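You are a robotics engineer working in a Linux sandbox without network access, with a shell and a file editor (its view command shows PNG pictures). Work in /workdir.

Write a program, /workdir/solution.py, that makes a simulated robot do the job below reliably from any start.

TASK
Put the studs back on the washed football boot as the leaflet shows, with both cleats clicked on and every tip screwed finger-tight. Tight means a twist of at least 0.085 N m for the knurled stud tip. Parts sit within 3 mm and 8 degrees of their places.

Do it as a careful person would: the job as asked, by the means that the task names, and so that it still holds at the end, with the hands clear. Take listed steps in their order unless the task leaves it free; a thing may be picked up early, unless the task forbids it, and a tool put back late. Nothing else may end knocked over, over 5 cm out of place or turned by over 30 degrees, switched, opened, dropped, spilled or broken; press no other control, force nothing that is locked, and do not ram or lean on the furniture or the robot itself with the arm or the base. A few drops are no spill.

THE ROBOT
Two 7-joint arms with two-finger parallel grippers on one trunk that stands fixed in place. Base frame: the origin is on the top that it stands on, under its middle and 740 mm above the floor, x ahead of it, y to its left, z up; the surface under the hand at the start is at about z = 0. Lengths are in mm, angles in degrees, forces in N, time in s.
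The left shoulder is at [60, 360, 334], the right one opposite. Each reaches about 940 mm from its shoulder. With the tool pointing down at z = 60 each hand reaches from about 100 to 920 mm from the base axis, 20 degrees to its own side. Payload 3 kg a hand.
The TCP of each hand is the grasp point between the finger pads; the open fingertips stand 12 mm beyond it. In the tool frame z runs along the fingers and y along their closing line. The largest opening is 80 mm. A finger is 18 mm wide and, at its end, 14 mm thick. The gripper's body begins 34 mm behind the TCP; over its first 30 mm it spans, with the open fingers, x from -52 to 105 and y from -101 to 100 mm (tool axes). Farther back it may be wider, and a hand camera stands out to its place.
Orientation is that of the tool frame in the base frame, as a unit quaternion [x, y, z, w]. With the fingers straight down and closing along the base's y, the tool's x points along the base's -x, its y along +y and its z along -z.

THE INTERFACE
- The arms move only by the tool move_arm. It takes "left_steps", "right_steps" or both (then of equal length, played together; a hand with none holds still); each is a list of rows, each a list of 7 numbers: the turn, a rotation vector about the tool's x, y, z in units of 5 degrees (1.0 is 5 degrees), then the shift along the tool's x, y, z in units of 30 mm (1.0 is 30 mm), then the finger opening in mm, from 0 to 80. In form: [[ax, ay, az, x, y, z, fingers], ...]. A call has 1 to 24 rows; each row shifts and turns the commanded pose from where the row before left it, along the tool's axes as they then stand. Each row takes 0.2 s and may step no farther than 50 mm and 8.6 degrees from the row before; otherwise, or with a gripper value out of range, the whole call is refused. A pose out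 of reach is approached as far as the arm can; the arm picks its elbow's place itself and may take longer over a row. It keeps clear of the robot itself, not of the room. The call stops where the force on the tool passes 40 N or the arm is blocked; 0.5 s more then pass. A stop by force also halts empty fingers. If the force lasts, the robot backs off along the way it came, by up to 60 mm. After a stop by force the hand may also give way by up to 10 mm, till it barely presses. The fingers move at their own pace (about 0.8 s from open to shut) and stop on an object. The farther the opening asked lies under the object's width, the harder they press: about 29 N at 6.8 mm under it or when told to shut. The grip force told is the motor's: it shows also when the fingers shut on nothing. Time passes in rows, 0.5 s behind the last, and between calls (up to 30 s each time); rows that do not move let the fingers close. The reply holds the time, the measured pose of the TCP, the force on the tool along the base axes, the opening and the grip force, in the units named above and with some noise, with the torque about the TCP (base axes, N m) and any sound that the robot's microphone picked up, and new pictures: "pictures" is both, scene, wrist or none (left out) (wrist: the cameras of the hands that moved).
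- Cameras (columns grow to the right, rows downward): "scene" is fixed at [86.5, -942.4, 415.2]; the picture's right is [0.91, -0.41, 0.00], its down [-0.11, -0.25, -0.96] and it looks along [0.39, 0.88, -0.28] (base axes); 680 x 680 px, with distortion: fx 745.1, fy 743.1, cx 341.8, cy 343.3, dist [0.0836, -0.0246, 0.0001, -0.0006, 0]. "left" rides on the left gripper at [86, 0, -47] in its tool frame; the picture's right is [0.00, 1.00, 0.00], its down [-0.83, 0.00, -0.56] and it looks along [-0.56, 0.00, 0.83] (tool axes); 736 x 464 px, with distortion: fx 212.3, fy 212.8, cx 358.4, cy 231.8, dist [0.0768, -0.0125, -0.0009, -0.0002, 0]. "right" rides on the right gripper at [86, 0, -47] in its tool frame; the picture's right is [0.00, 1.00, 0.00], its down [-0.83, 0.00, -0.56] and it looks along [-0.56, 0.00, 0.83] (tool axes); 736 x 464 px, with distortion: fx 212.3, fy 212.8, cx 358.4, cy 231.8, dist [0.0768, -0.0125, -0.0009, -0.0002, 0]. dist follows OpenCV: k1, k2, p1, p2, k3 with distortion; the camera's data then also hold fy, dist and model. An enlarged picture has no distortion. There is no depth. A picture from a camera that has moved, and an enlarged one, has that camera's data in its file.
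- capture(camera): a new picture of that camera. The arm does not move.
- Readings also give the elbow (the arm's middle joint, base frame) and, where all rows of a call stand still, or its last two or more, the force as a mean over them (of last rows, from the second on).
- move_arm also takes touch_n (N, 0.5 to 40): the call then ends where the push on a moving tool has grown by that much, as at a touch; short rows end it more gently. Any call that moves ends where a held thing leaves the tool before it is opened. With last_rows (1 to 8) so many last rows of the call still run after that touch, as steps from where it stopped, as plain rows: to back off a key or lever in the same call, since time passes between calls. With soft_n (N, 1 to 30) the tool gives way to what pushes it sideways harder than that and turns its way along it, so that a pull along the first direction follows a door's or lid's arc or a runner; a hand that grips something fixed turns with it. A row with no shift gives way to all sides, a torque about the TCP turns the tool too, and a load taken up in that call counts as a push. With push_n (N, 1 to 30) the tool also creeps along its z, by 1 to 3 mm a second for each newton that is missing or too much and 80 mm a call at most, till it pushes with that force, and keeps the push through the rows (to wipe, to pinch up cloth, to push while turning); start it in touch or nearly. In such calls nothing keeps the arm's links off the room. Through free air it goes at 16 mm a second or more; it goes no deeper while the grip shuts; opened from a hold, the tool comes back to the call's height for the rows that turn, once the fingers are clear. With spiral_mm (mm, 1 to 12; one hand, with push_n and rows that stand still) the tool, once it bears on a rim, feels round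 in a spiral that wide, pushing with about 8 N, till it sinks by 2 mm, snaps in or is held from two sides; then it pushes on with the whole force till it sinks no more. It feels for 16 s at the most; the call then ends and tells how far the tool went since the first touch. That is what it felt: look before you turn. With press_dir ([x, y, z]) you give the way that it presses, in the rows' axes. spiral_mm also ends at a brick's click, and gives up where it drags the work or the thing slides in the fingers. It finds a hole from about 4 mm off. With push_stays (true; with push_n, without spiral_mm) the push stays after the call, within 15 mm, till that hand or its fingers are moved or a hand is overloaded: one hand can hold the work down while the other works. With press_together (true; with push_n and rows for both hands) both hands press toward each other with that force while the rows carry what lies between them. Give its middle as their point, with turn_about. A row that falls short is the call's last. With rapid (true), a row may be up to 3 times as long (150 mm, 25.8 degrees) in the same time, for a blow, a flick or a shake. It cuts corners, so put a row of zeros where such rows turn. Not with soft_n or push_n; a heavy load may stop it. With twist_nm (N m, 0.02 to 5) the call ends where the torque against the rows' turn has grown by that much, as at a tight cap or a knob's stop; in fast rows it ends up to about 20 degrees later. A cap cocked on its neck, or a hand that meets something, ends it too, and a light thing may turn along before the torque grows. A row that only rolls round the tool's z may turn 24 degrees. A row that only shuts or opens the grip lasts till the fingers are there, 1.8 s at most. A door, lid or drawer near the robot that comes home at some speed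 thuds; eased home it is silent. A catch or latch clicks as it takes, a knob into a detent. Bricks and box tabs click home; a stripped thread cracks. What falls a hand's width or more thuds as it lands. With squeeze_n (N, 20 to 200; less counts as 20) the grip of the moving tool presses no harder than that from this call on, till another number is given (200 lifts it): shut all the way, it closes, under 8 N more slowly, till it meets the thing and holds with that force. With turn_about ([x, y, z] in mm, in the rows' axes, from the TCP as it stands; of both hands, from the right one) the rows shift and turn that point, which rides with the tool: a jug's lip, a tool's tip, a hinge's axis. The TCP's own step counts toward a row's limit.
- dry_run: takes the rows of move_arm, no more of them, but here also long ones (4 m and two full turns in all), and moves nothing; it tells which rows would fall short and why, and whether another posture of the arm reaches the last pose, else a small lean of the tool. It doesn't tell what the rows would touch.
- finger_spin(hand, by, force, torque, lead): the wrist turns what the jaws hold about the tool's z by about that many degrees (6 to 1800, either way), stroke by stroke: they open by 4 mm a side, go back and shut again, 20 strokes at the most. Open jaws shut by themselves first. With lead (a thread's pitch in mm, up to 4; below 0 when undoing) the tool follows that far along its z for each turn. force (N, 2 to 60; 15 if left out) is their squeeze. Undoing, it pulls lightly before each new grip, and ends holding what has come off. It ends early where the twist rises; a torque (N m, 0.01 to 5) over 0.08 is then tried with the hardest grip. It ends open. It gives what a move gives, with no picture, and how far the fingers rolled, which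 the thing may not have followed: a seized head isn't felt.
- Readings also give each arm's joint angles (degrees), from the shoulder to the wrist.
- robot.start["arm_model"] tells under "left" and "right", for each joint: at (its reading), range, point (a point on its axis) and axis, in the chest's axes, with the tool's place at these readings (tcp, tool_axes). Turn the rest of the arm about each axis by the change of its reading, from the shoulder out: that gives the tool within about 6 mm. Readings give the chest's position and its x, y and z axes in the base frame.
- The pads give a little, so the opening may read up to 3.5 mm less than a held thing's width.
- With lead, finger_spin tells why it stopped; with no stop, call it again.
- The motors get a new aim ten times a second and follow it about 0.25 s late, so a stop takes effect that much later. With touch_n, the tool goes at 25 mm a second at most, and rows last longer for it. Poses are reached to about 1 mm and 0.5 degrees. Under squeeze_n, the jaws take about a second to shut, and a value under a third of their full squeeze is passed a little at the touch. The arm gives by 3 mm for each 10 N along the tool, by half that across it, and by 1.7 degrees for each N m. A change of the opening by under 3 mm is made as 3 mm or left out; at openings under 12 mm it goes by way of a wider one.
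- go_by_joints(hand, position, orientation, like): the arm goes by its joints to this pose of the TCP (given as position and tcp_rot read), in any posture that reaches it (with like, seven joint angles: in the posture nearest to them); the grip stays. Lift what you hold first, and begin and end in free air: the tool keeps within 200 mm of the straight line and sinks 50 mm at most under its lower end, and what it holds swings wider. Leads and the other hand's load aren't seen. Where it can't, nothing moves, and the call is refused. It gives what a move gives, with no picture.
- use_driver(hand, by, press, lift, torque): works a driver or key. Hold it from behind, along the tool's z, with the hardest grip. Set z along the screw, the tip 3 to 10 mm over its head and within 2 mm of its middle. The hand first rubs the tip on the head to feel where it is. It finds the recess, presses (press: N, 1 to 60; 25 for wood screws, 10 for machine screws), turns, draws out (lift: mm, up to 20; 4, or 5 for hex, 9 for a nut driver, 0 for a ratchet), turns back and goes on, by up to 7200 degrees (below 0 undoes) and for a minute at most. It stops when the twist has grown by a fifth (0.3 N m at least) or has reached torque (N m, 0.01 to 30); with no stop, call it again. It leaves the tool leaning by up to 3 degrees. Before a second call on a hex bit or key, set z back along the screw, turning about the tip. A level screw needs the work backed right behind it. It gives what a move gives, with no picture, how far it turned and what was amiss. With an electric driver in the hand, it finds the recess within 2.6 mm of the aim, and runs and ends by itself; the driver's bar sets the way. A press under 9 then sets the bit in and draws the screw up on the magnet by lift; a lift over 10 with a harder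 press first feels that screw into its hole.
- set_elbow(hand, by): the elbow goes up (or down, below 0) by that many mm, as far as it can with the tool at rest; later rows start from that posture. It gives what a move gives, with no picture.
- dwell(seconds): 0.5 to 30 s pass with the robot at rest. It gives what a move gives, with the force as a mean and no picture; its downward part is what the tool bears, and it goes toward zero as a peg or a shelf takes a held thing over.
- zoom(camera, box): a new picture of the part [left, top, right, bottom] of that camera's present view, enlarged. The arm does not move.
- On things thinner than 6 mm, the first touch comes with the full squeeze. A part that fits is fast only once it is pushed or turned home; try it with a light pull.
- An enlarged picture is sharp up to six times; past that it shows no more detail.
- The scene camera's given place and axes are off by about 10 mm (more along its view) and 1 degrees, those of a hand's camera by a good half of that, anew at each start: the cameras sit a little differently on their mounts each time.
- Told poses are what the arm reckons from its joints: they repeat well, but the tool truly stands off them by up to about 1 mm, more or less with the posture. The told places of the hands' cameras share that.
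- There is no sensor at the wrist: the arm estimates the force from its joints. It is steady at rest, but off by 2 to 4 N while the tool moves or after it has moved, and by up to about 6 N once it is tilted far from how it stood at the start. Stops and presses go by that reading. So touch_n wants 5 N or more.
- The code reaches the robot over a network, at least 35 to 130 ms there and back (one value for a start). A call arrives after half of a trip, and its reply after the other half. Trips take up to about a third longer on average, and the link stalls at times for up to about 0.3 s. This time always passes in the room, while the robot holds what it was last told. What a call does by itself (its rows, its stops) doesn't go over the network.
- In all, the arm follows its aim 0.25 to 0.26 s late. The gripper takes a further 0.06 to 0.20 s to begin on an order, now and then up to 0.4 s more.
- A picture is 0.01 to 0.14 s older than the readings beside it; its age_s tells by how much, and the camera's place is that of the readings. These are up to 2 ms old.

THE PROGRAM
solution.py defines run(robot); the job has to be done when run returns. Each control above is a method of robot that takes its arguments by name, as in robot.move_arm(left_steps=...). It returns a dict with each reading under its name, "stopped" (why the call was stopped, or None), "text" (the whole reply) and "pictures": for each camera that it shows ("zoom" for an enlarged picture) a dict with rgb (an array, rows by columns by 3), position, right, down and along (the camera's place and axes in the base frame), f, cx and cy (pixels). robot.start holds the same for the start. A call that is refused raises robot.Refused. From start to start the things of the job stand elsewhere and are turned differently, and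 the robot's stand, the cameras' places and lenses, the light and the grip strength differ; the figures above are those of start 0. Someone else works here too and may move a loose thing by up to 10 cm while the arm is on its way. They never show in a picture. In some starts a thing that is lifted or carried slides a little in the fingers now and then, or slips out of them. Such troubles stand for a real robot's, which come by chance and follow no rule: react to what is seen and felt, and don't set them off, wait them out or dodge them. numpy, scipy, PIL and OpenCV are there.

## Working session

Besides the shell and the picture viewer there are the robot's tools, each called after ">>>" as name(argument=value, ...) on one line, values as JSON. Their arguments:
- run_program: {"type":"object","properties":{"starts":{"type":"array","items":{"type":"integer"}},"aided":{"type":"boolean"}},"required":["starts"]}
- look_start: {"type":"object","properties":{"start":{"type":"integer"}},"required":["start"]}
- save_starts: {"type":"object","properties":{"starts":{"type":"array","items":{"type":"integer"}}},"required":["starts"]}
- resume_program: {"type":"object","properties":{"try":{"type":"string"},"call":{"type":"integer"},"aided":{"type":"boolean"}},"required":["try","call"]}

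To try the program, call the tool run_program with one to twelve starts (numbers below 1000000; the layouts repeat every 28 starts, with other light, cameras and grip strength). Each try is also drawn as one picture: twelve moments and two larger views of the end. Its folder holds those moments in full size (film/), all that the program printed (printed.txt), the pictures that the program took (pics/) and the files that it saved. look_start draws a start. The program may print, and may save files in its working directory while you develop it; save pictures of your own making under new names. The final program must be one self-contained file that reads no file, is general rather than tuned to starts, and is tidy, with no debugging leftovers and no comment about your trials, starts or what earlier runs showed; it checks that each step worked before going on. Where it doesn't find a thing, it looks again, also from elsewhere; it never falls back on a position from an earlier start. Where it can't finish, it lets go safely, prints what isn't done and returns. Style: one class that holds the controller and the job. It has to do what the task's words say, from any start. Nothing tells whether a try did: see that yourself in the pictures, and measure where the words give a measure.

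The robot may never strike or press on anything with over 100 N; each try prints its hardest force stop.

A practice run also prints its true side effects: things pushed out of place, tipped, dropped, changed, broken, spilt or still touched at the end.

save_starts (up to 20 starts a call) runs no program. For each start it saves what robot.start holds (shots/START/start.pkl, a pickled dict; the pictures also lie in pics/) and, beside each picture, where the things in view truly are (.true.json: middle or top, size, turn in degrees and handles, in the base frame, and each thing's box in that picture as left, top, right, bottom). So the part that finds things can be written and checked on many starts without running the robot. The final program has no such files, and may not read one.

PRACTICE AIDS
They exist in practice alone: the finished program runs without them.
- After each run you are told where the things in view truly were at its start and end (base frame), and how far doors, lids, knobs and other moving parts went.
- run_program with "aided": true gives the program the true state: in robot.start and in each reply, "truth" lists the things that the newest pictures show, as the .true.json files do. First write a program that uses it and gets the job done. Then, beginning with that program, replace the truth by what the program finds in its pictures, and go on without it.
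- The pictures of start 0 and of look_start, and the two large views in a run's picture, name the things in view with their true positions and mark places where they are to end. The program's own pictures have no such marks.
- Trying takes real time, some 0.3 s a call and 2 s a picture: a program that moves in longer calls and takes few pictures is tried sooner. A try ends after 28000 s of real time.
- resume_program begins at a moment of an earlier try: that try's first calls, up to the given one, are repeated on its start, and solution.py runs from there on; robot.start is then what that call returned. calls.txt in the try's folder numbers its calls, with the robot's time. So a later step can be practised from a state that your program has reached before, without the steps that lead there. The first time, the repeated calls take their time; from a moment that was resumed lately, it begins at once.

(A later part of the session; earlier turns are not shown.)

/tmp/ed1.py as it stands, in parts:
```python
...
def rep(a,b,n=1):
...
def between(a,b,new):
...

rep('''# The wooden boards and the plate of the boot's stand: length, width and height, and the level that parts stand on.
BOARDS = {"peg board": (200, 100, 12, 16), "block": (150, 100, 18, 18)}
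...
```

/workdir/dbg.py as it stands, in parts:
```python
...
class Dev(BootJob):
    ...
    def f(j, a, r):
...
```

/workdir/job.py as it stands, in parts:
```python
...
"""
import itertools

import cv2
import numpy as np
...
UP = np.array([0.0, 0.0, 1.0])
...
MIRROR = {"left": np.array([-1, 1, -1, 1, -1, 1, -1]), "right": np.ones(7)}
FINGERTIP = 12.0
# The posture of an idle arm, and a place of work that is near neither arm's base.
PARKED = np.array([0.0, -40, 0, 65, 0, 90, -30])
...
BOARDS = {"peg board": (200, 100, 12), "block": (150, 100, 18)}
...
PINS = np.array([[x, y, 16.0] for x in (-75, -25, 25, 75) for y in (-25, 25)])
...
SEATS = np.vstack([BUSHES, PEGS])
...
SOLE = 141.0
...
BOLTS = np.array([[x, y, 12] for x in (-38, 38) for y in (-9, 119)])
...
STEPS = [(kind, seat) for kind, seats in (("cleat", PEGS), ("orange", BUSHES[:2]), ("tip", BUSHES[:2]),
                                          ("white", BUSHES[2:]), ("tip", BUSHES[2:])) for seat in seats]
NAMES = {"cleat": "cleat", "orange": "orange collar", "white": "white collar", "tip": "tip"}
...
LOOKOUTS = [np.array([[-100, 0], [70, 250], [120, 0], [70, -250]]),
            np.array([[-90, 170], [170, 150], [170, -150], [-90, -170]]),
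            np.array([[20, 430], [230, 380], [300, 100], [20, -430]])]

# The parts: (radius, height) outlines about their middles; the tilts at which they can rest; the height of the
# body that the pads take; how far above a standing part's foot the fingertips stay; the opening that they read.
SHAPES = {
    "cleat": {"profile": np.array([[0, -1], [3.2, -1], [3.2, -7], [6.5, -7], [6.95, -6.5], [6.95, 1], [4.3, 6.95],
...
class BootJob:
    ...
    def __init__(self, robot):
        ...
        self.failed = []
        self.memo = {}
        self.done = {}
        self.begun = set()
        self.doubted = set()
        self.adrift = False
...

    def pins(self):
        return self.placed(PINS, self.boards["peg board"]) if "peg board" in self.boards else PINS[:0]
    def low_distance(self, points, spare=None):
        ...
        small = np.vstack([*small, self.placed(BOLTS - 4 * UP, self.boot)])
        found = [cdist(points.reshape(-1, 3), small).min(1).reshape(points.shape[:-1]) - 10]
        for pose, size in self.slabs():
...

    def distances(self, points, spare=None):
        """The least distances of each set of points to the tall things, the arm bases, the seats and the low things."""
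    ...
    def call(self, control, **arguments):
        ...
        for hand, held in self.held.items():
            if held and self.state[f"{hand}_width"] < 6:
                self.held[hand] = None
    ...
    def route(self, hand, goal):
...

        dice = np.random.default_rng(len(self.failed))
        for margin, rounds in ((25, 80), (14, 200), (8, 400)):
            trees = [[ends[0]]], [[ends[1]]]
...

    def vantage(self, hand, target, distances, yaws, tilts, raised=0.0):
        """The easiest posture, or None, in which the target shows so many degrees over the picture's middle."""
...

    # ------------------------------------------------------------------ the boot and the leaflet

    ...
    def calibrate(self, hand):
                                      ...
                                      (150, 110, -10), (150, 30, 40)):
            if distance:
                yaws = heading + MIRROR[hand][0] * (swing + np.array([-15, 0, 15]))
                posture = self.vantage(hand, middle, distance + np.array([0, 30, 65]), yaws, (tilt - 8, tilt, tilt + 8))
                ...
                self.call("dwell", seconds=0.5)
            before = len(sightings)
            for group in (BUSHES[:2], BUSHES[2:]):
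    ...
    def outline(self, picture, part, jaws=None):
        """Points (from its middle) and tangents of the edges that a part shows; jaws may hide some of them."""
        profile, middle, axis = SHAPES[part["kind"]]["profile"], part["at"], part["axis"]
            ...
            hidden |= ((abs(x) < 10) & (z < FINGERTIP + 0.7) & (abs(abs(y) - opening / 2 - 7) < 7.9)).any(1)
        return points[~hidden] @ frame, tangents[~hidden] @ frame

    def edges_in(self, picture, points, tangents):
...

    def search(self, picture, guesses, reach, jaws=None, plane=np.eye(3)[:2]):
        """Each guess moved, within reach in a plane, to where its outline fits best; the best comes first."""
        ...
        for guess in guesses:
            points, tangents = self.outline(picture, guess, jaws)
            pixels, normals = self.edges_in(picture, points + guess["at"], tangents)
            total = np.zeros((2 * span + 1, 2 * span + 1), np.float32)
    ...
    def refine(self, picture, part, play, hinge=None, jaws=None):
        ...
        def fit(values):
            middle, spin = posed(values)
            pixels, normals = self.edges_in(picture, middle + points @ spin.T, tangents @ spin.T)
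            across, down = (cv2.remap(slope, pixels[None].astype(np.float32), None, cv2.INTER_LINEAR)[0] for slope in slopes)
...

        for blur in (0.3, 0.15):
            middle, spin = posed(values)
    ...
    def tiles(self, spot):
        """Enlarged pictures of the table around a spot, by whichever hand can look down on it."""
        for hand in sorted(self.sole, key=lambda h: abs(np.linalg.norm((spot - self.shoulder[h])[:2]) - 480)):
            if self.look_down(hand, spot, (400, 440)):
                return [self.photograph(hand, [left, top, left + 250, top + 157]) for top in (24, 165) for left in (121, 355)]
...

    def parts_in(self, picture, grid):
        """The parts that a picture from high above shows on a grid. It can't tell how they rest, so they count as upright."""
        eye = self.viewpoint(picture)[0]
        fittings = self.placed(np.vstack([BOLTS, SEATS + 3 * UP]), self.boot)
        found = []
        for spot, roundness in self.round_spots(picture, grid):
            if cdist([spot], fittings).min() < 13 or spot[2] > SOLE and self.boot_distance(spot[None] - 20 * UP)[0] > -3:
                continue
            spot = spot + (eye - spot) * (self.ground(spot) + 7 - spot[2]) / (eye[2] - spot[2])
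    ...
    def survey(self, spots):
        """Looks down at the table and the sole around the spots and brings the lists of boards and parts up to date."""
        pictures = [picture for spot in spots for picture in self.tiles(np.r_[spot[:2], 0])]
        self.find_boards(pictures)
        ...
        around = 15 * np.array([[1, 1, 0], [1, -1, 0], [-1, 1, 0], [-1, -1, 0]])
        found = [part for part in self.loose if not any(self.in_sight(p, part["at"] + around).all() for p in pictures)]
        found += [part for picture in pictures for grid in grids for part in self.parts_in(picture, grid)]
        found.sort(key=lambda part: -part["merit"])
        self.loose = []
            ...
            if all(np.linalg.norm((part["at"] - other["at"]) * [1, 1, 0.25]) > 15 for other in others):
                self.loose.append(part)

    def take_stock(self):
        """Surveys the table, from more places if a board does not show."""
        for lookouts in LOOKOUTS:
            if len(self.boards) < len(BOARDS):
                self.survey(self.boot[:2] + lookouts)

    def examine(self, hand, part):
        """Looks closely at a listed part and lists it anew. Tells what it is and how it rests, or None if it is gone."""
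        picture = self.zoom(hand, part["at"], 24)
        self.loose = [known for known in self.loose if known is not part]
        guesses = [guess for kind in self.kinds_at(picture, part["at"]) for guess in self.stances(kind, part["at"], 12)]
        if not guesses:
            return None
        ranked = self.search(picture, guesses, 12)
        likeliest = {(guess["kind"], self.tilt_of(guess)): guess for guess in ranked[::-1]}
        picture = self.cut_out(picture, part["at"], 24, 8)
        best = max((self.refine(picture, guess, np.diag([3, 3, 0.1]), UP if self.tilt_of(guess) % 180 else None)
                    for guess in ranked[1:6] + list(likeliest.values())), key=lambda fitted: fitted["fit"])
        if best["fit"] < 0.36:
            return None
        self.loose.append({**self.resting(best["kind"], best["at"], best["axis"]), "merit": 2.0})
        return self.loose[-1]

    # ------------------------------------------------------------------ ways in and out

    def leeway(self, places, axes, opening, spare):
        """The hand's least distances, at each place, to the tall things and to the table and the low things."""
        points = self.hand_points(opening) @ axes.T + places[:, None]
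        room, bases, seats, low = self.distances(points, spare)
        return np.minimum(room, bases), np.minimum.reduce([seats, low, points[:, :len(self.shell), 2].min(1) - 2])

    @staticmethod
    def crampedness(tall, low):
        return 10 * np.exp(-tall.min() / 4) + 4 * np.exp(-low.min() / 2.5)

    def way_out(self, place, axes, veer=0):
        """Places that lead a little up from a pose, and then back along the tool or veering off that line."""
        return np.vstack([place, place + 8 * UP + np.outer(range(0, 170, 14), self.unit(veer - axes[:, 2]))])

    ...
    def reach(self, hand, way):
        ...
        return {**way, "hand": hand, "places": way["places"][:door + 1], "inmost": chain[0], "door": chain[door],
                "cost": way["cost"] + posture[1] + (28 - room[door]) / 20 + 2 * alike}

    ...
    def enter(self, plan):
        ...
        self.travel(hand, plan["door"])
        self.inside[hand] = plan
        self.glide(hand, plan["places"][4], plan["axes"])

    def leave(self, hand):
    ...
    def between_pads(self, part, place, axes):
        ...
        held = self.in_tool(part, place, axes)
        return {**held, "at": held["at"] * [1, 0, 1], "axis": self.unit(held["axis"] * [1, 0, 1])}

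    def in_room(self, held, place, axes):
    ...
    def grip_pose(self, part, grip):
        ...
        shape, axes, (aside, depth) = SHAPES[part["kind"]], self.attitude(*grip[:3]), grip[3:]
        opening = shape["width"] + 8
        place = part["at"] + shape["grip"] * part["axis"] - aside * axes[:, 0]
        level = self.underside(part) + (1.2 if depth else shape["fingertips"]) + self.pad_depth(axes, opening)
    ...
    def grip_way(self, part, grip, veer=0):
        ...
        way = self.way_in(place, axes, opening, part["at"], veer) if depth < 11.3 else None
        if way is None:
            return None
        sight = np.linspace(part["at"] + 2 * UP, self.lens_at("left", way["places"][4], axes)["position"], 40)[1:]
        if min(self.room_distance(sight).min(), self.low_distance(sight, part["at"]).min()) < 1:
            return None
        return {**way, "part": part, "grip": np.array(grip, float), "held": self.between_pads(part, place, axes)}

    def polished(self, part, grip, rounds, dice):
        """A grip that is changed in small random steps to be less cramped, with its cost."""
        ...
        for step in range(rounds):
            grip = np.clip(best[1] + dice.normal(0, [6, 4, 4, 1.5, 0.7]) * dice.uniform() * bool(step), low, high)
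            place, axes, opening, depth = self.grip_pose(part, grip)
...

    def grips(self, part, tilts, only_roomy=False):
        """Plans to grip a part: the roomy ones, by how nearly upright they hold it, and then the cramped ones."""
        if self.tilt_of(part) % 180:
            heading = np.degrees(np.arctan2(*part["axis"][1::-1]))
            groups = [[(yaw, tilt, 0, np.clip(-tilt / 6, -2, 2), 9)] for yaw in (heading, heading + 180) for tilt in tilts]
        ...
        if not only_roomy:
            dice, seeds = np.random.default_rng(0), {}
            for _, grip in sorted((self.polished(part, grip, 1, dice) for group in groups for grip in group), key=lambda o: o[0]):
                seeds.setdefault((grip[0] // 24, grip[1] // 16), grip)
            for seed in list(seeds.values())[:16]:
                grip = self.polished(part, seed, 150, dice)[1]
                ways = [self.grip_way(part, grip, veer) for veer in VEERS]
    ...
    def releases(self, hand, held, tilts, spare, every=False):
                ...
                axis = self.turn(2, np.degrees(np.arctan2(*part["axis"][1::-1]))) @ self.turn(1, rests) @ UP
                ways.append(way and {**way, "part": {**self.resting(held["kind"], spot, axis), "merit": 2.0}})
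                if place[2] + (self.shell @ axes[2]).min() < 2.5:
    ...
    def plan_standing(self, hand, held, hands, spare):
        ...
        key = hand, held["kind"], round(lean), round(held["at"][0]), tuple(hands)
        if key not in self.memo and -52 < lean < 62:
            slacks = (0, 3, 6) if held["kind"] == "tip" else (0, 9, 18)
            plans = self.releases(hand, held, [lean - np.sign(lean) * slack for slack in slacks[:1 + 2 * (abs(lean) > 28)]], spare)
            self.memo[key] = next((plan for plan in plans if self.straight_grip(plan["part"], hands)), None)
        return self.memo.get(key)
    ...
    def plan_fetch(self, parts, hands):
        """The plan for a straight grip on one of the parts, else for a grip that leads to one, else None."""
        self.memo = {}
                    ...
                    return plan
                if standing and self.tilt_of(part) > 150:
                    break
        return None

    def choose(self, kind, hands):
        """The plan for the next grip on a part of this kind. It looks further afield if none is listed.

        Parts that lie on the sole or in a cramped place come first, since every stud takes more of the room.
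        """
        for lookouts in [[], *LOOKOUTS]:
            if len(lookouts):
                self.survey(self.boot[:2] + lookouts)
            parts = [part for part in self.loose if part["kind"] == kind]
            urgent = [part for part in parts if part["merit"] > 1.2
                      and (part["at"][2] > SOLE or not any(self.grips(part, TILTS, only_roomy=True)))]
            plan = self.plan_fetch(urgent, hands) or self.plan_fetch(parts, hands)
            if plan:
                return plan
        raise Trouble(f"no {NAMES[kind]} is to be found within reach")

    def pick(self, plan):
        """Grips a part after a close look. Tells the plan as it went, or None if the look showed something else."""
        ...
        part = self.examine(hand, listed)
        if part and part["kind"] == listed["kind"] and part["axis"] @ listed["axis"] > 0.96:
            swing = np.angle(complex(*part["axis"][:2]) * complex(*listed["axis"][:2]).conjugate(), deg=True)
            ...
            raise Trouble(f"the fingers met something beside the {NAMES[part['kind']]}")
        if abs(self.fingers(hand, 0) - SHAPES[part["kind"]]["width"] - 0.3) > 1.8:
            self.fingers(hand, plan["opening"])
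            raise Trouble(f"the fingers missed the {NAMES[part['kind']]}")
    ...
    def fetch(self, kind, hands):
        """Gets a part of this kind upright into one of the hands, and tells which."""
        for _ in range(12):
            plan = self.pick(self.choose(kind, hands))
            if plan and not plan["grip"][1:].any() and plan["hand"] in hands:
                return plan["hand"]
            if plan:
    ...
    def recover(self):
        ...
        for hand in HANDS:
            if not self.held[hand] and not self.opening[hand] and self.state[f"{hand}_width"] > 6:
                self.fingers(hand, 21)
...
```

```bash
cd /workdir; cat > t63.py <<'EOF'
from t57 import *
sc=lambda g:g['fit']+.4*g.get('n',0)/90*(g['cover']-.2)
print([ (f[14:21],b['kind'][0],round(sc(b),2)) for f,o,c in L('/tmp/ex61.pkl') for b in [max(c,key=sc)] if o and sc(b)<.52])
print([ (f[14:21],b['kind'][0],round(sc(b),2)) for f,o,c in L('/tmp/ex58.pkl') if c for b in [max(c,key=sc)] if b['kind'] in ('cleat','orange') and sc(b)<.52])
j=load('042',81,10)
p=[p for p in j.loose if abs(p['at'][0]-121)<3][0]
for at in ([118.,-162,8],[119,-161.5,8],[120,-161,8]):
    q={**p,'at':np.array(at)}
    print(at,sorted({(round(pl['cost']),pl['hand'][0],*pl['grip'][:3].round(),len(pl['places'])) for pl in j.grips(q,TILTS)})[:4])
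EOF
python3 t63.py | sed 's/np.float64//g'
```

```text
[('29/k026', 't', (0.51)), ('34/k017', 't', (0.49)), ('34/k055', 't', (0.49)), ('38/k027', 't', (0.5)), ('54/k053', 't', (0.48)), ('74/k039', 't', (0.37)), ('74/k045', 't', (0.45)), ('74/k047', 't', (0.44)), ('58/k023', 't', (0.35)), ('59/k013', 't', (0.52)), ('59/k019', 't', (0.37)), ('59/k039', 't', (0.49)), ('59/k042', 't', (0.5)), ('59/k056', 't', (0.51)), ('63/k059', 'w', (0.37)), ('65/k062', 'w', (0.42)), ('65/k077', 't', (0.51)), ('65/k083', 't', (0.51)), ('65/k087', 't', (0.51)), ('65/k101', 't', (0.5)), ('69/k034', 't', (0.51)), ('71/k035', 't', (0.51)), ('72/k018', 't', (0.43)), ('72/k023', 't', (0.52)), ('72/k041', 't', (0.51)), ('72/k050', 't', (0.51)), ('73/k037', 't', (0.38)), ('73/k047', 't', (0.52))]
[('54/k007', 'c', (0.51)), ('63/k008', 'c', (0.48)), ('63/k009', 'c', (0.43)), ('63/k010', 'c', (0.48)), ('63/k011', 'c', (0.42)), ('63/k012', 'c', (0.44)), ('63/k013', 'c', (0.44)), ('63/k014', 'c', (0.46)), ('63/k015', 'c', (0.48)), ('63/k016', 'c', (0.46)), ('63/k017', 'c', (0.48)), ('63/k018', 'c', (0.42)), ('63/k023', 'c', (0.5)), ('64/k006', 'c', (0.49))]
[118.0, -162, 8] [(19, 'r', (186.0), (46.0), (-10.0), 9), (23, 'r', (143.0), (38.0), (5.0), 7), (24, 'l', (143.0), (38.0), (5.0), 5)]
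[119, -161.5, 8] [(26, 'r', (143.0), (39.0), (5.0), 5)]
[120, -161, 8] []
```

```bash
cd /workdir && cat > t60.py <<'EOF'
from t57 import *
res={f[14:16]+f[17:21]:(f,o,c) for f,o,c in L('/tmp/ex61.pkl')}
ims=[]; sc_=lambda g:g['fit']+.4*g.get('n',0)/90*(g['cover']-.2)
for key in '74k039 58k023 59k019 73k037 72k018 74k047'.split():
    f,o,c=res[key]; j,d=setup(f); r=max(c,key=sc_); at=d['args'][1]['at']
    cc=j.project(d,at); sc=j.scale_at(d,at); pts,_=j.outline(d,r)
    im=crop(np.clip(d['rgb'][...,::-1]*1.3,0,255).astype('uint8'),cc,18*sc,200)
    for q in ((j.project(d,pts+r['at'])-cc)*100/(18*sc)+100)[::2]: cv2.circle(im,tuple(q.round().astype(int)),0,(0,255,255),-1)
    cv2.putText(im,f"{key} {r['kind'][0]}{j.tilt_of(r)}",(2,12),0,.45,(0,0,255)); ims.append(im)
    print(key,(at-np.r_[j.boot[:2],0]).round(),round(r['fit'],2),round(r['cover'],2),r['n'],round(sc,1))
sheet(ims,6)
EOF
python3 t60.py
```

```text
74k039 [-105. -125.    8.] 0.39 0.14 53 10.5
58k023 [-72. -65.   4.] 0.36 0.15 47 9.8
59k019 [ -25. -232.    8.] 0.4 0.04 47 8.5
73k037 [   7. -364.    8.] 0.41 0.07 62 9.2
72k018 [  89. -315.    8.] 0.46 0.06 53 8.8
74k047 [225. 133.   8.] 0.44 0.2 54 9.3
```

View /workdir/v/a.png

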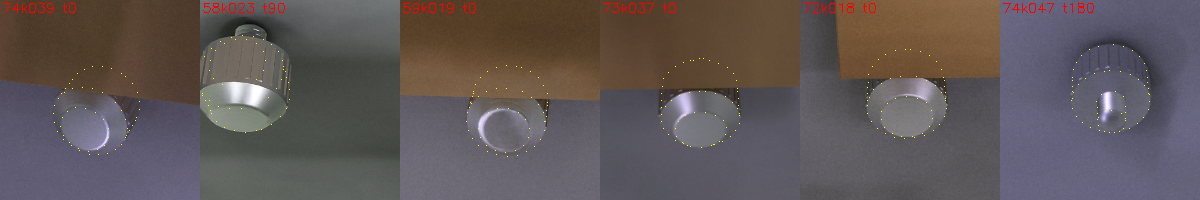

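```bash
cd /workdir && cp job.py v/job_ctx10b.py && cat > /tmp/ed11.py <<'EOF'
exec(open('/tmp/ed1.py').read().split("rep('''# The wooden")[0])
rep('''            np.array([[20, 430], [230, 380], [300, 100], [20, -430]])]
''','''            np.array([[20, 430], [230, 380], [300, 100], [20, -430]])]
# Places on the stand's plate that the boot hides from above, and the merit of a listed part that was seen closely.
NOOKS = np.array([[x, y, 0] for x in (-30, 30) for y in range(15, 110, 18)])
SURE = 2.0
''')
rep('''FINGERTIP = 12.0
''','''# How far the fingertips stand beyond the TCP, and the opening under which the fingers are empty.
FINGERTIP = 12.0
EMPTY = 3.5
''')
rep('''if held and self.state[f"{hand}_width"] < 6:''','''if held and self.state[f"{hand}_width"] < EMPTY:''')
rep('''self.state[f"{hand}_width"] > 6:''','''self.state[f"{hand}_width"] > EMPTY:''')
rep('''        self.memo = {}
        self.done = {}
''','''        self.memo = {}
        self.dice = np.random.default_rng(0)
        self.done = {}
''')
rep('''        dice = np.random.default_rng(len(self.failed))
        for margin''','''        dice = self.dice
        for margin''')
# slabs
rep('''    def pins(self):''','''    def slab_distance(self, points):
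        halves = [(pose, np.divide(size, [2, 2, 1])) for pose, size in self.slabs()]
        return np.minimum.reduce([self.box_distance(self.local(points, pose), -half, half) for pose, half in halves])

    def pins(self):''')
between('''        found = [cdist(points.reshape(-1, 3), small)''','''    def distances(''','''        return np.minimum(cdist(points, small).min(1) - 10, self.slab_distance(points))

''')
# vantage
between('''    def vantage(self''','''    # ------------------------------------------------------------------ the boot and the leaflet''','''    def can_see(self, eye, target, margin):
        """Whether the line of sight to a part passes everything else by a margin."""
        sight = np.linspace(target + 2 * UP, eye, 40)[1:]
        return min(self.room_distance(sight).min(), self.low_distance(sight, target).min()) > margin

    def look_at(self, hand, target, distances, attitudes, raised=0.0):
        """Takes the easiest posture in which the target shows so many degrees over the picture's middle, if there is one."""
        self.park(self.other(hand), target)
        lens, found = self.lens[hand], []
        sight = self.turn(1, raised) @ lens["along"]
        for distance, (yaw, tilt) in itertools.product(distances, attitudes):
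            axes = self.attitude(yaw, tilt)
            posture = self.best_posture(hand, target - axes @ (lens["position"] + distance * sight), axes)
            if posture and self.free_air(hand, posture[0]).min() > 15:
                found.append(posture)
        if found:
            self.travel(hand, min(found, key=lambda posture: posture[1])[0])
            self.call("dwell", seconds=0.5)
        return bool(found)

    def look_down(self, hand, target, heights):
        """Brings a hand's camera about straight over the target, and tells whether it could."""
        return self.look_at(hand, target, heights, itertools.product((0, 180, -25, 25, 155, 205), (14, 22)), raised=15)

    def handiest(self, spot):
        """The hands, first the one whose shoulder is at the easier distance from a spot."""
        return sorted(self.sole, key=lambda hand: abs(np.linalg.norm((spot - self.shoulder[hand])[:2]) - 480))

''')
between('''            if distance:
                yaws = heading''','''            before = len(sightings)''','''            attitudes = itertools.product(heading + MIRROR[hand][0] * (swing + np.array([-15, 0, 15])), (tilt - 8, tilt, tilt + 8))
            if distance and not self.look_at(hand, middle, distance + np.array([0, 30, 65]), attitudes):
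                continue
''')
rep('''        for hand in sorted(self.sole, key=lambda h: abs(np.linalg.norm((spot - self.shoulder[h])[:2]) - 480)):
''','''        for hand in self.handiest(spot):
''')
rep('''        sight = np.linspace(part["at"] + 2 * UP, self.lens_at("left", way["places"][4], axes)["position"], 40)[1:]
        if min(self.room_distance(sight).min(), self.low_distance(sight, part["at"]).min()) < 1:
            return None
''','')
rep('''        if way is None:
            return None
        return {**way, "part": part, "grip"''','''        if way is None or not self.can_see(self.lens_at("left", way["places"][4], axes)["position"], part["at"], 1):
            return None
        return {**way, "part": part, "grip"''')
# outline
rep('''of the edges that a part shows; jaws may hide some of them."""''','''of the edges that a part shows; jaws or a slab may hide some of them."""''')
rep('''        return points[~hidden] @ frame, tangents[~hidden] @ frame
''','''        elif self.slab_distance(middle) < 25:
            hidden |= (self.slab_distance(sight[:, 2::4] @ frame + middle) < -0.3).any(1)
        return points[~hidden] @ frame, tangents[~hidden] @ frame

    def ribs(self, picture, part):
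        """Points (from its middle) and tangents of the knurl that a tip shows in an enlarged picture."""
        axis = part["axis"]
        side = np.cross(axis, self.unit(self.viewpoint(picture)[0] - part["at"]))
        count = int(90 * np.linalg.norm(side)) * (part["kind"] == "tip")
        angles, side = np.linspace(-1.2, 1.2, count), self.unit(side)
        spiral = np.c_[6.85 * np.cos(angles), 6.85 * np.sin(angles), np.arange(count) * 0.382 % 1 * 6 - 1.5]
        points = spiral @ [np.cross(side, axis), side, axis]
        points = points[self.slab_distance(points + part["at"] + 9 * np.cross(side, axis)) > 0]
        return points, np.tile(axis, (len(points), 1))
''')
rep('''    def search(self, picture, guesses, reach, jaws=None, plane=np.eye(3)[:2]):''','''    def borne_out(self, picture, slopes, points, tangents):
        """From 0 to 1, how well a picture's gradients bear out each of these edge points."""
        pixels, normals = self.edges_in(picture, points, tangents)
        across, down = (cv2.remap(slope, pixels[None].astype(np.float32), None, cv2.INTER_LINEAR)[0] for slope in slopes)
        return self.edge_strength(across, down, normals)

    def search(self, picture, guesses, reach, jaws=None, plane=np.eye(3)[:2], ribbed=False):''')
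rep('''            points, tangents = self.outline(picture, guess, jaws)
            pixels, normals''','''            edges = [self.outline(picture, guess, jaws), *[self.ribs(picture, guess)] * ribbed]
            points, tangents = map(np.vstack, zip(*edges))
            pixels, normals''')
between('''            pixels, normals = self.edges_in(picture, middle + points @ spin.T''','''        for blur in (0.3, 0.15)''','''            return self.borne_out(picture, slopes, middle + points @ spin.T, tangents @ spin.T).mean()

''')
# survey
rep('''        fittings = self.placed(np.vstack([BOLTS, SEATS + 3 * UP]), self.boot)
''','')
rep('''            if cdist([spot], fittings).min() < 13 or spot[2] > SOLE and self.boot_distance(spot[None] - 20 * UP)[0] > -3:
''','''            if self.is_fixture(spot) or spot[2] > SOLE and self.boot_distance(spot[None] - 20 * UP)[0] > -3:
''')
rep('''    def parts_in(self''','''    def is_fixture(self, spot):
        """Whether what shows at a spot is a seat, a bolt of the stand or a part of the robot."""
        fittings = self.placed(np.vstack([BOLTS, SEATS + 3 * UP]), self.boot)
        return cdist([spot], fittings).min() < 12 or self.base_room(spot) < 0

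    def parts_in(self''')
rep('''        """Looks down at the table and the sole around the spots and brings the lists of boards and parts up to date."""
''','''        """Looks down on table and sole around the spots, lists the boards and parts, and inspects the new parts."""
''')
rep('''        found = [part for part in self.loose if not any(self.in_sight(p, part["at"] + around).all() for p in pictures)]
''','''        found = [part for part in self.loose
                 if part["merit"] == SURE or not any(self.in_sight(p, part["at"] + around).all() for p in pictures)]
''')
between('''                self.loose.append(part)

    def take_stock''','''    # ------------------------------------------------------------------ ways in and out''','''                self.loose.append(part)
        for part in sorted(self.loose, key=lambda part: part["at"][1]):
            if part["merit"] < SURE and (part["merit"] < 1.35 or self.ground(part["at"]) != PINS[0, 2]):
                self.inspect(part)

    def look_around(self):
        """Looks for parts ever further afield, and also under the boot; it yields after each round."""
        for lookouts in LOOKOUTS:
            yield self.survey(self.boot[:2] + lookouts)
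            if lookouts is LOOKOUTS[0]:
                yield [self.inspect(self.resting("tip", nook, UP)) for nook in self.placed(NOOKS, self.boot)]

    def take_stock(self):
        """Looks around till both boards and all the parts are listed."""
        for _ in self.look_around():
            missing = Counter(kind for kind, _ in STEPS) - Counter(part["kind"] for part in self.loose)
            if len(self.boards) == len(BOARDS) and not missing:
                return

    def inspect(self, part):
        """Examines a part from a distance, if a camera can be brought to see it."""
        sight = self.lens["left"]["along"]
        attitudes = [attitude for attitude in itertools.product(range(0, 360, 30), (-15, 0, 15))
                     if self.can_see(part["at"] - 200 * self.attitude(*attitude) @ sight, part["at"], 6)]
        for hand in self.handiest(part["at"]):
            if self.look_at(hand, part["at"], (190, 280), attitudes):
                self.examine(hand, part)
                return

    def examine(self, hand, listed):
        """Looks closely at a listed part and lists it anew. Tells what it is and how it rests, or None if it is gone."""
        def credit(part):
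            points, tangents = self.ribs(picture, part)
            knurl = (self.borne_out(picture, slopes, points + part["at"], tangents) - 0.2).sum() / 225 if len(points) else 0
            return part["fit"] + knurl - 0.06 * (part["kind"] == "white")

        picture = self.zoom(hand, listed["at"], 24)
        self.loose = [known for known in self.loose if known is not listed]
        guesses = [guess for kind in self.kinds_at(picture, listed["at"]) for guess in self.stances(kind, listed["at"], 12)]
        ranked = self.search(picture, guesses, 12, ribbed=True) if guesses else []
        likeliest = {(guess["kind"], self.tilt_of(guess)): guess for guess in ranked[::-1]}
        picture = self.cut_out(picture, listed["at"], 24, 8)
        slopes = self.slopes(picture["rgb"], max(0.9, 0.2 * self.scale_at(picture, listed["at"])))
        fitted = [self.refine(picture, guess, np.diag([3, 3, 0.1]), UP if self.tilt_of(guess) % 180 else None)
                  for guess in ranked[1:6] + list(likeliest.values())]
        known = 0.04 * (listed.get("merit") == SURE)
        best = max(fitted, key=lambda part: credit(part) + known * self.alike(part, listed), default=None)
        if best is None or credit(best) < 0.38 or self.is_fixture(best["at"]):
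            self.blanks.append(listed)
            return None
        if best["kind"] in ("orange", "white") and best["axis"] @ listed["axis"] < -0.5:
            best["axis"] = -best["axis"]
        self.loose = [known for known in self.loose if np.linalg.norm(known["at"] - best["at"]) > 11]
        self.loose.append({**self.resting(best["kind"], best["at"], best["axis"]), "merit": SURE})
        return self.loose[-1]

    @staticmethod
    def alike(first, second):
        """Whether two parts are of one kind and rest the same way."""
        return first["kind"] == second["kind"] and first["axis"] @ second["axis"] > 0.96

''')
rep('''import itertools
''','''import itertools
from collections import Counter
''')
rep('''"merit": 2.0}})''','''"merit": SURE}})''')
# gripping
rep('''        return {**held, "at": held["at"] * [1, 0, 1], "axis": self.unit(held["axis"] * [1, 0, 1])}
''','''        square = [1, 0, 1] if abs(held["axis"][1]) < 0.75 else [0, 1, 0]
        return {**held, "at": held["at"] * [1, 0, 1], "axis": self.unit(held["axis"] * square)}
''')
rep('''        opening = shape["width"] + 8
''','''        opening = shape["width"] + 8 + 8 * abs(part["axis"][:2] @ axes[:2, 1])
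''')
rep('''    def polished(self, part, grip, rounds, dice):''','''    def polished(self, part, grip, rounds):''')
rep('''np.clip(best[1] + dice.normal(0, [6, 4, 4, 1.5, 0.7]) * dice.uniform() * bool(step), low, high)''',
    '''np.clip(best[1] + self.dice.normal(0, [6, 4, 4, 1.5, 0.7]) * self.dice.uniform() * bool(step), low, high)''')
rep('''    def grips(self, part, tilts, only_roomy=False):
        """Plans to grip a part: the roomy ones, by how nearly upright they hold it, and then the cramped ones."""
        if self.tilt_of(part) % 180:
''','''    def grips(self, part, tilts, only_roomy=False, anyhow=False):
        """Plans to grip a part: the roomy ones, by how nearly upright they hold it, and then the cramped ones.

        A lying part is taken across its axis, unless it may be taken anyhow.
        """
        if self.tilt_of(part) % 180 and not anyhow:
''')
rep('''            dice, seeds = np.random.default_rng(0), {}
''','''            seeds = {}
''')
rep('''self.polished(part, grip, 1, dice)''','''self.polished(part, grip, 1)''')
rep('''self.polished(part, seed, 150, dice)''','''self.polished(part, seed, 200)''')
between('''        if key not in self.memo and -52 < lean < 62:''','''            self.memo[key] = next(''','''        if key not in self.memo and abs(held["axis"][1]) < 0.5:
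            slacks = np.array([0] if abs(lean) < 28 else [0, 3, 6] if held["kind"] == "tip" else [0, 9, 18, 27])
            plans = self.releases(hand, held, [tilt for tilt in lean - np.sign(lean) * slacks if -52 < tilt < 62], spare)
''')
rep('''        """The plan for a straight grip on one of the parts, else for a grip that leads to one, else None."""''',
    '''        """The plan for a straight grip on one of the parts, else for a grip that leads to one, else for any grip, or None."""''')
rep('''                if standing and self.tilt_of(part) > 150:
                    break
        return None
''','''                if standing and self.tilt_of(part) > 150:
                    break
        return next((plan for part in parts if self.tilt_of(part) for plan in self.grips(part, TILTS, anyhow=True)), None)
''')
between('''    def choose(self''','''    def pick(self''','''    def choose(self, kind, hands):
        """The plan for the next grip toward a part of this kind. It looks around if there is none.

        Any part that lies on the sole or in a cramped place comes first, since every stud takes more of the room.
        """
        for _ in itertools.chain([None], self.look_around()):
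            wanted = [part for part in self.loose if part["kind"] in dict(self.pending()) and part["merit"] == SURE]
            urgent = [part for part in wanted if part["at"][2] > SOLE or not any(self.grips(part, TILTS, only_roomy=True))]
            plan = self.plan_fetch(urgent, hands) or self.plan_fetch([part for part in self.loose if part["kind"] == kind], hands)
            if plan:
                return plan
        self.blanks = []
        raise Trouble(f"no {NAMES[kind]} is to be found within reach")

''')
between('''        if part and part["kind"] == listed["kind"] and''','''        self.inside[hand] = plan
        self.glide(hand, plan["places"][1], plan["axes"])
        self.descend(hand, plan["places"][0], (7''','''        if part and self.alike(part, listed):
            swing = np.angle(complex(*part["axis"][:2]) * complex(*listed["axis"][:2]).conjugate(), deg=True)
            turns = [swing] if self.tilt_of(part) % 180 else (0, -2, 2, -4, 4)
            ways = [self.grip_way(part, plan["grip"] + [turn, 0, 0, 0, 0], plan["veer"]) for turn in turns]
            plan = self.best_plan(hand, ways) or (plan if np.linalg.norm(part["at"] - listed["at"]) < 1.2 else None)
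        else:
            plan = None
        if plan is None:
            self.leave(hand)
            if part is None:
                self.survey([listed["at"]])
            return None
''')
rep('''        if abs(self.fingers(hand, 0) - SHAPES[part["kind"]]["width"] - 0.3) > 1.8:
''','''        width = self.fingers(hand, 0)
        if width < EMPTY or self.tilt_of(part) == 0 and abs(width - SHAPES[part["kind"]]["width"] - 0.3) > 1.8:
''')
rep('''        for _ in range(12):
            plan = self.pick(self.choose(kind, hands))
            if plan and not plan["grip"][1:].any() and plan["hand"] in hands:
''','''        for _ in range(16):
            plan = self.pick(self.choose(kind, hands))
            if plan and plan["part"]["kind"] == kind and not plan["grip"][1:].any() and plan["hand"] in hands:
''')
rep('''/ 20 + 2 * alike}''','''/ 20 + 2 * alike ** 2}''')
open('job.py','w').write(s)
EOF
python3 /tmp/ed11.py && grep -n "vantage\|low_distance(" job.py | cut -c1-150; cat > t64.py <<'EOF'
from t57 import *
from multiprocessing import Pool
def one(f):
    j,d=setup(f); j.zoom=lambda *a:d; j.loose=[]; listed=d['args'][1]; rec=[]
    import builtins
    r=j.examine(d['hand'],listed)
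    return f,d['result'],r
if __name__=='__main__':
    with Pool(2) as p: res=p.map(one,items(),8)
    cls=lambda g:g and g['kind'][0]+str(BootJob.tilt_of(g))
    print(*[f"{f[14:21]}:{cls(o)}>{cls(r)}"+(f"({np.linalg.norm(o['at']-r['at']):.1f})" if cls(o)==cls(r) else '') for f,o,r in res if cls(o)!=cls(r) or o and np.linalg.norm(o['at']-r['at'])>.35])
EOF
time python3 t64.py
```

```text
368:    def low_distance(self, points, spare=None):
380:            low[near] = self.low_distance(points[near], spare)
668:        return min(self.room_distance(sight).min(), self.low_distance(sight, target).min()) > margin
1363:                                  1.5 * self.low_distance(spots, spare), self.base_room(spots) - 50])
54/k052:None>t90 54/k062:t90>t90(0.5) 58/k023:t90>None 63/k011:c90>c113 63/k059:w90>None 64/k052:t90>t90(2.5) 65/k062:w90>None 65/k068:t0>t90 65/k070:t0>t90 65/k072:t0>t90 65/k074:t0>t90 65/k076:t0>t90 65/k078:t0>t90 65/k080:t0>t90 65/k082:t0>t90 65/k084:t0>t90 65/k086:t0>t90 65/k088:t0>t90 65/k089:t90>t90(2.1) 65/k091:t0>t90 65/k092:t135>t90 65/k094:t0>t90 65/k095:t135>t90 65/k097:t0>t90 65/k098:t135>t90 65/k100:t0>t90 65/k102:t90>t90(3.7)
real	3m8.157s
user	5m10.245s
sys	0m19.312s
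```

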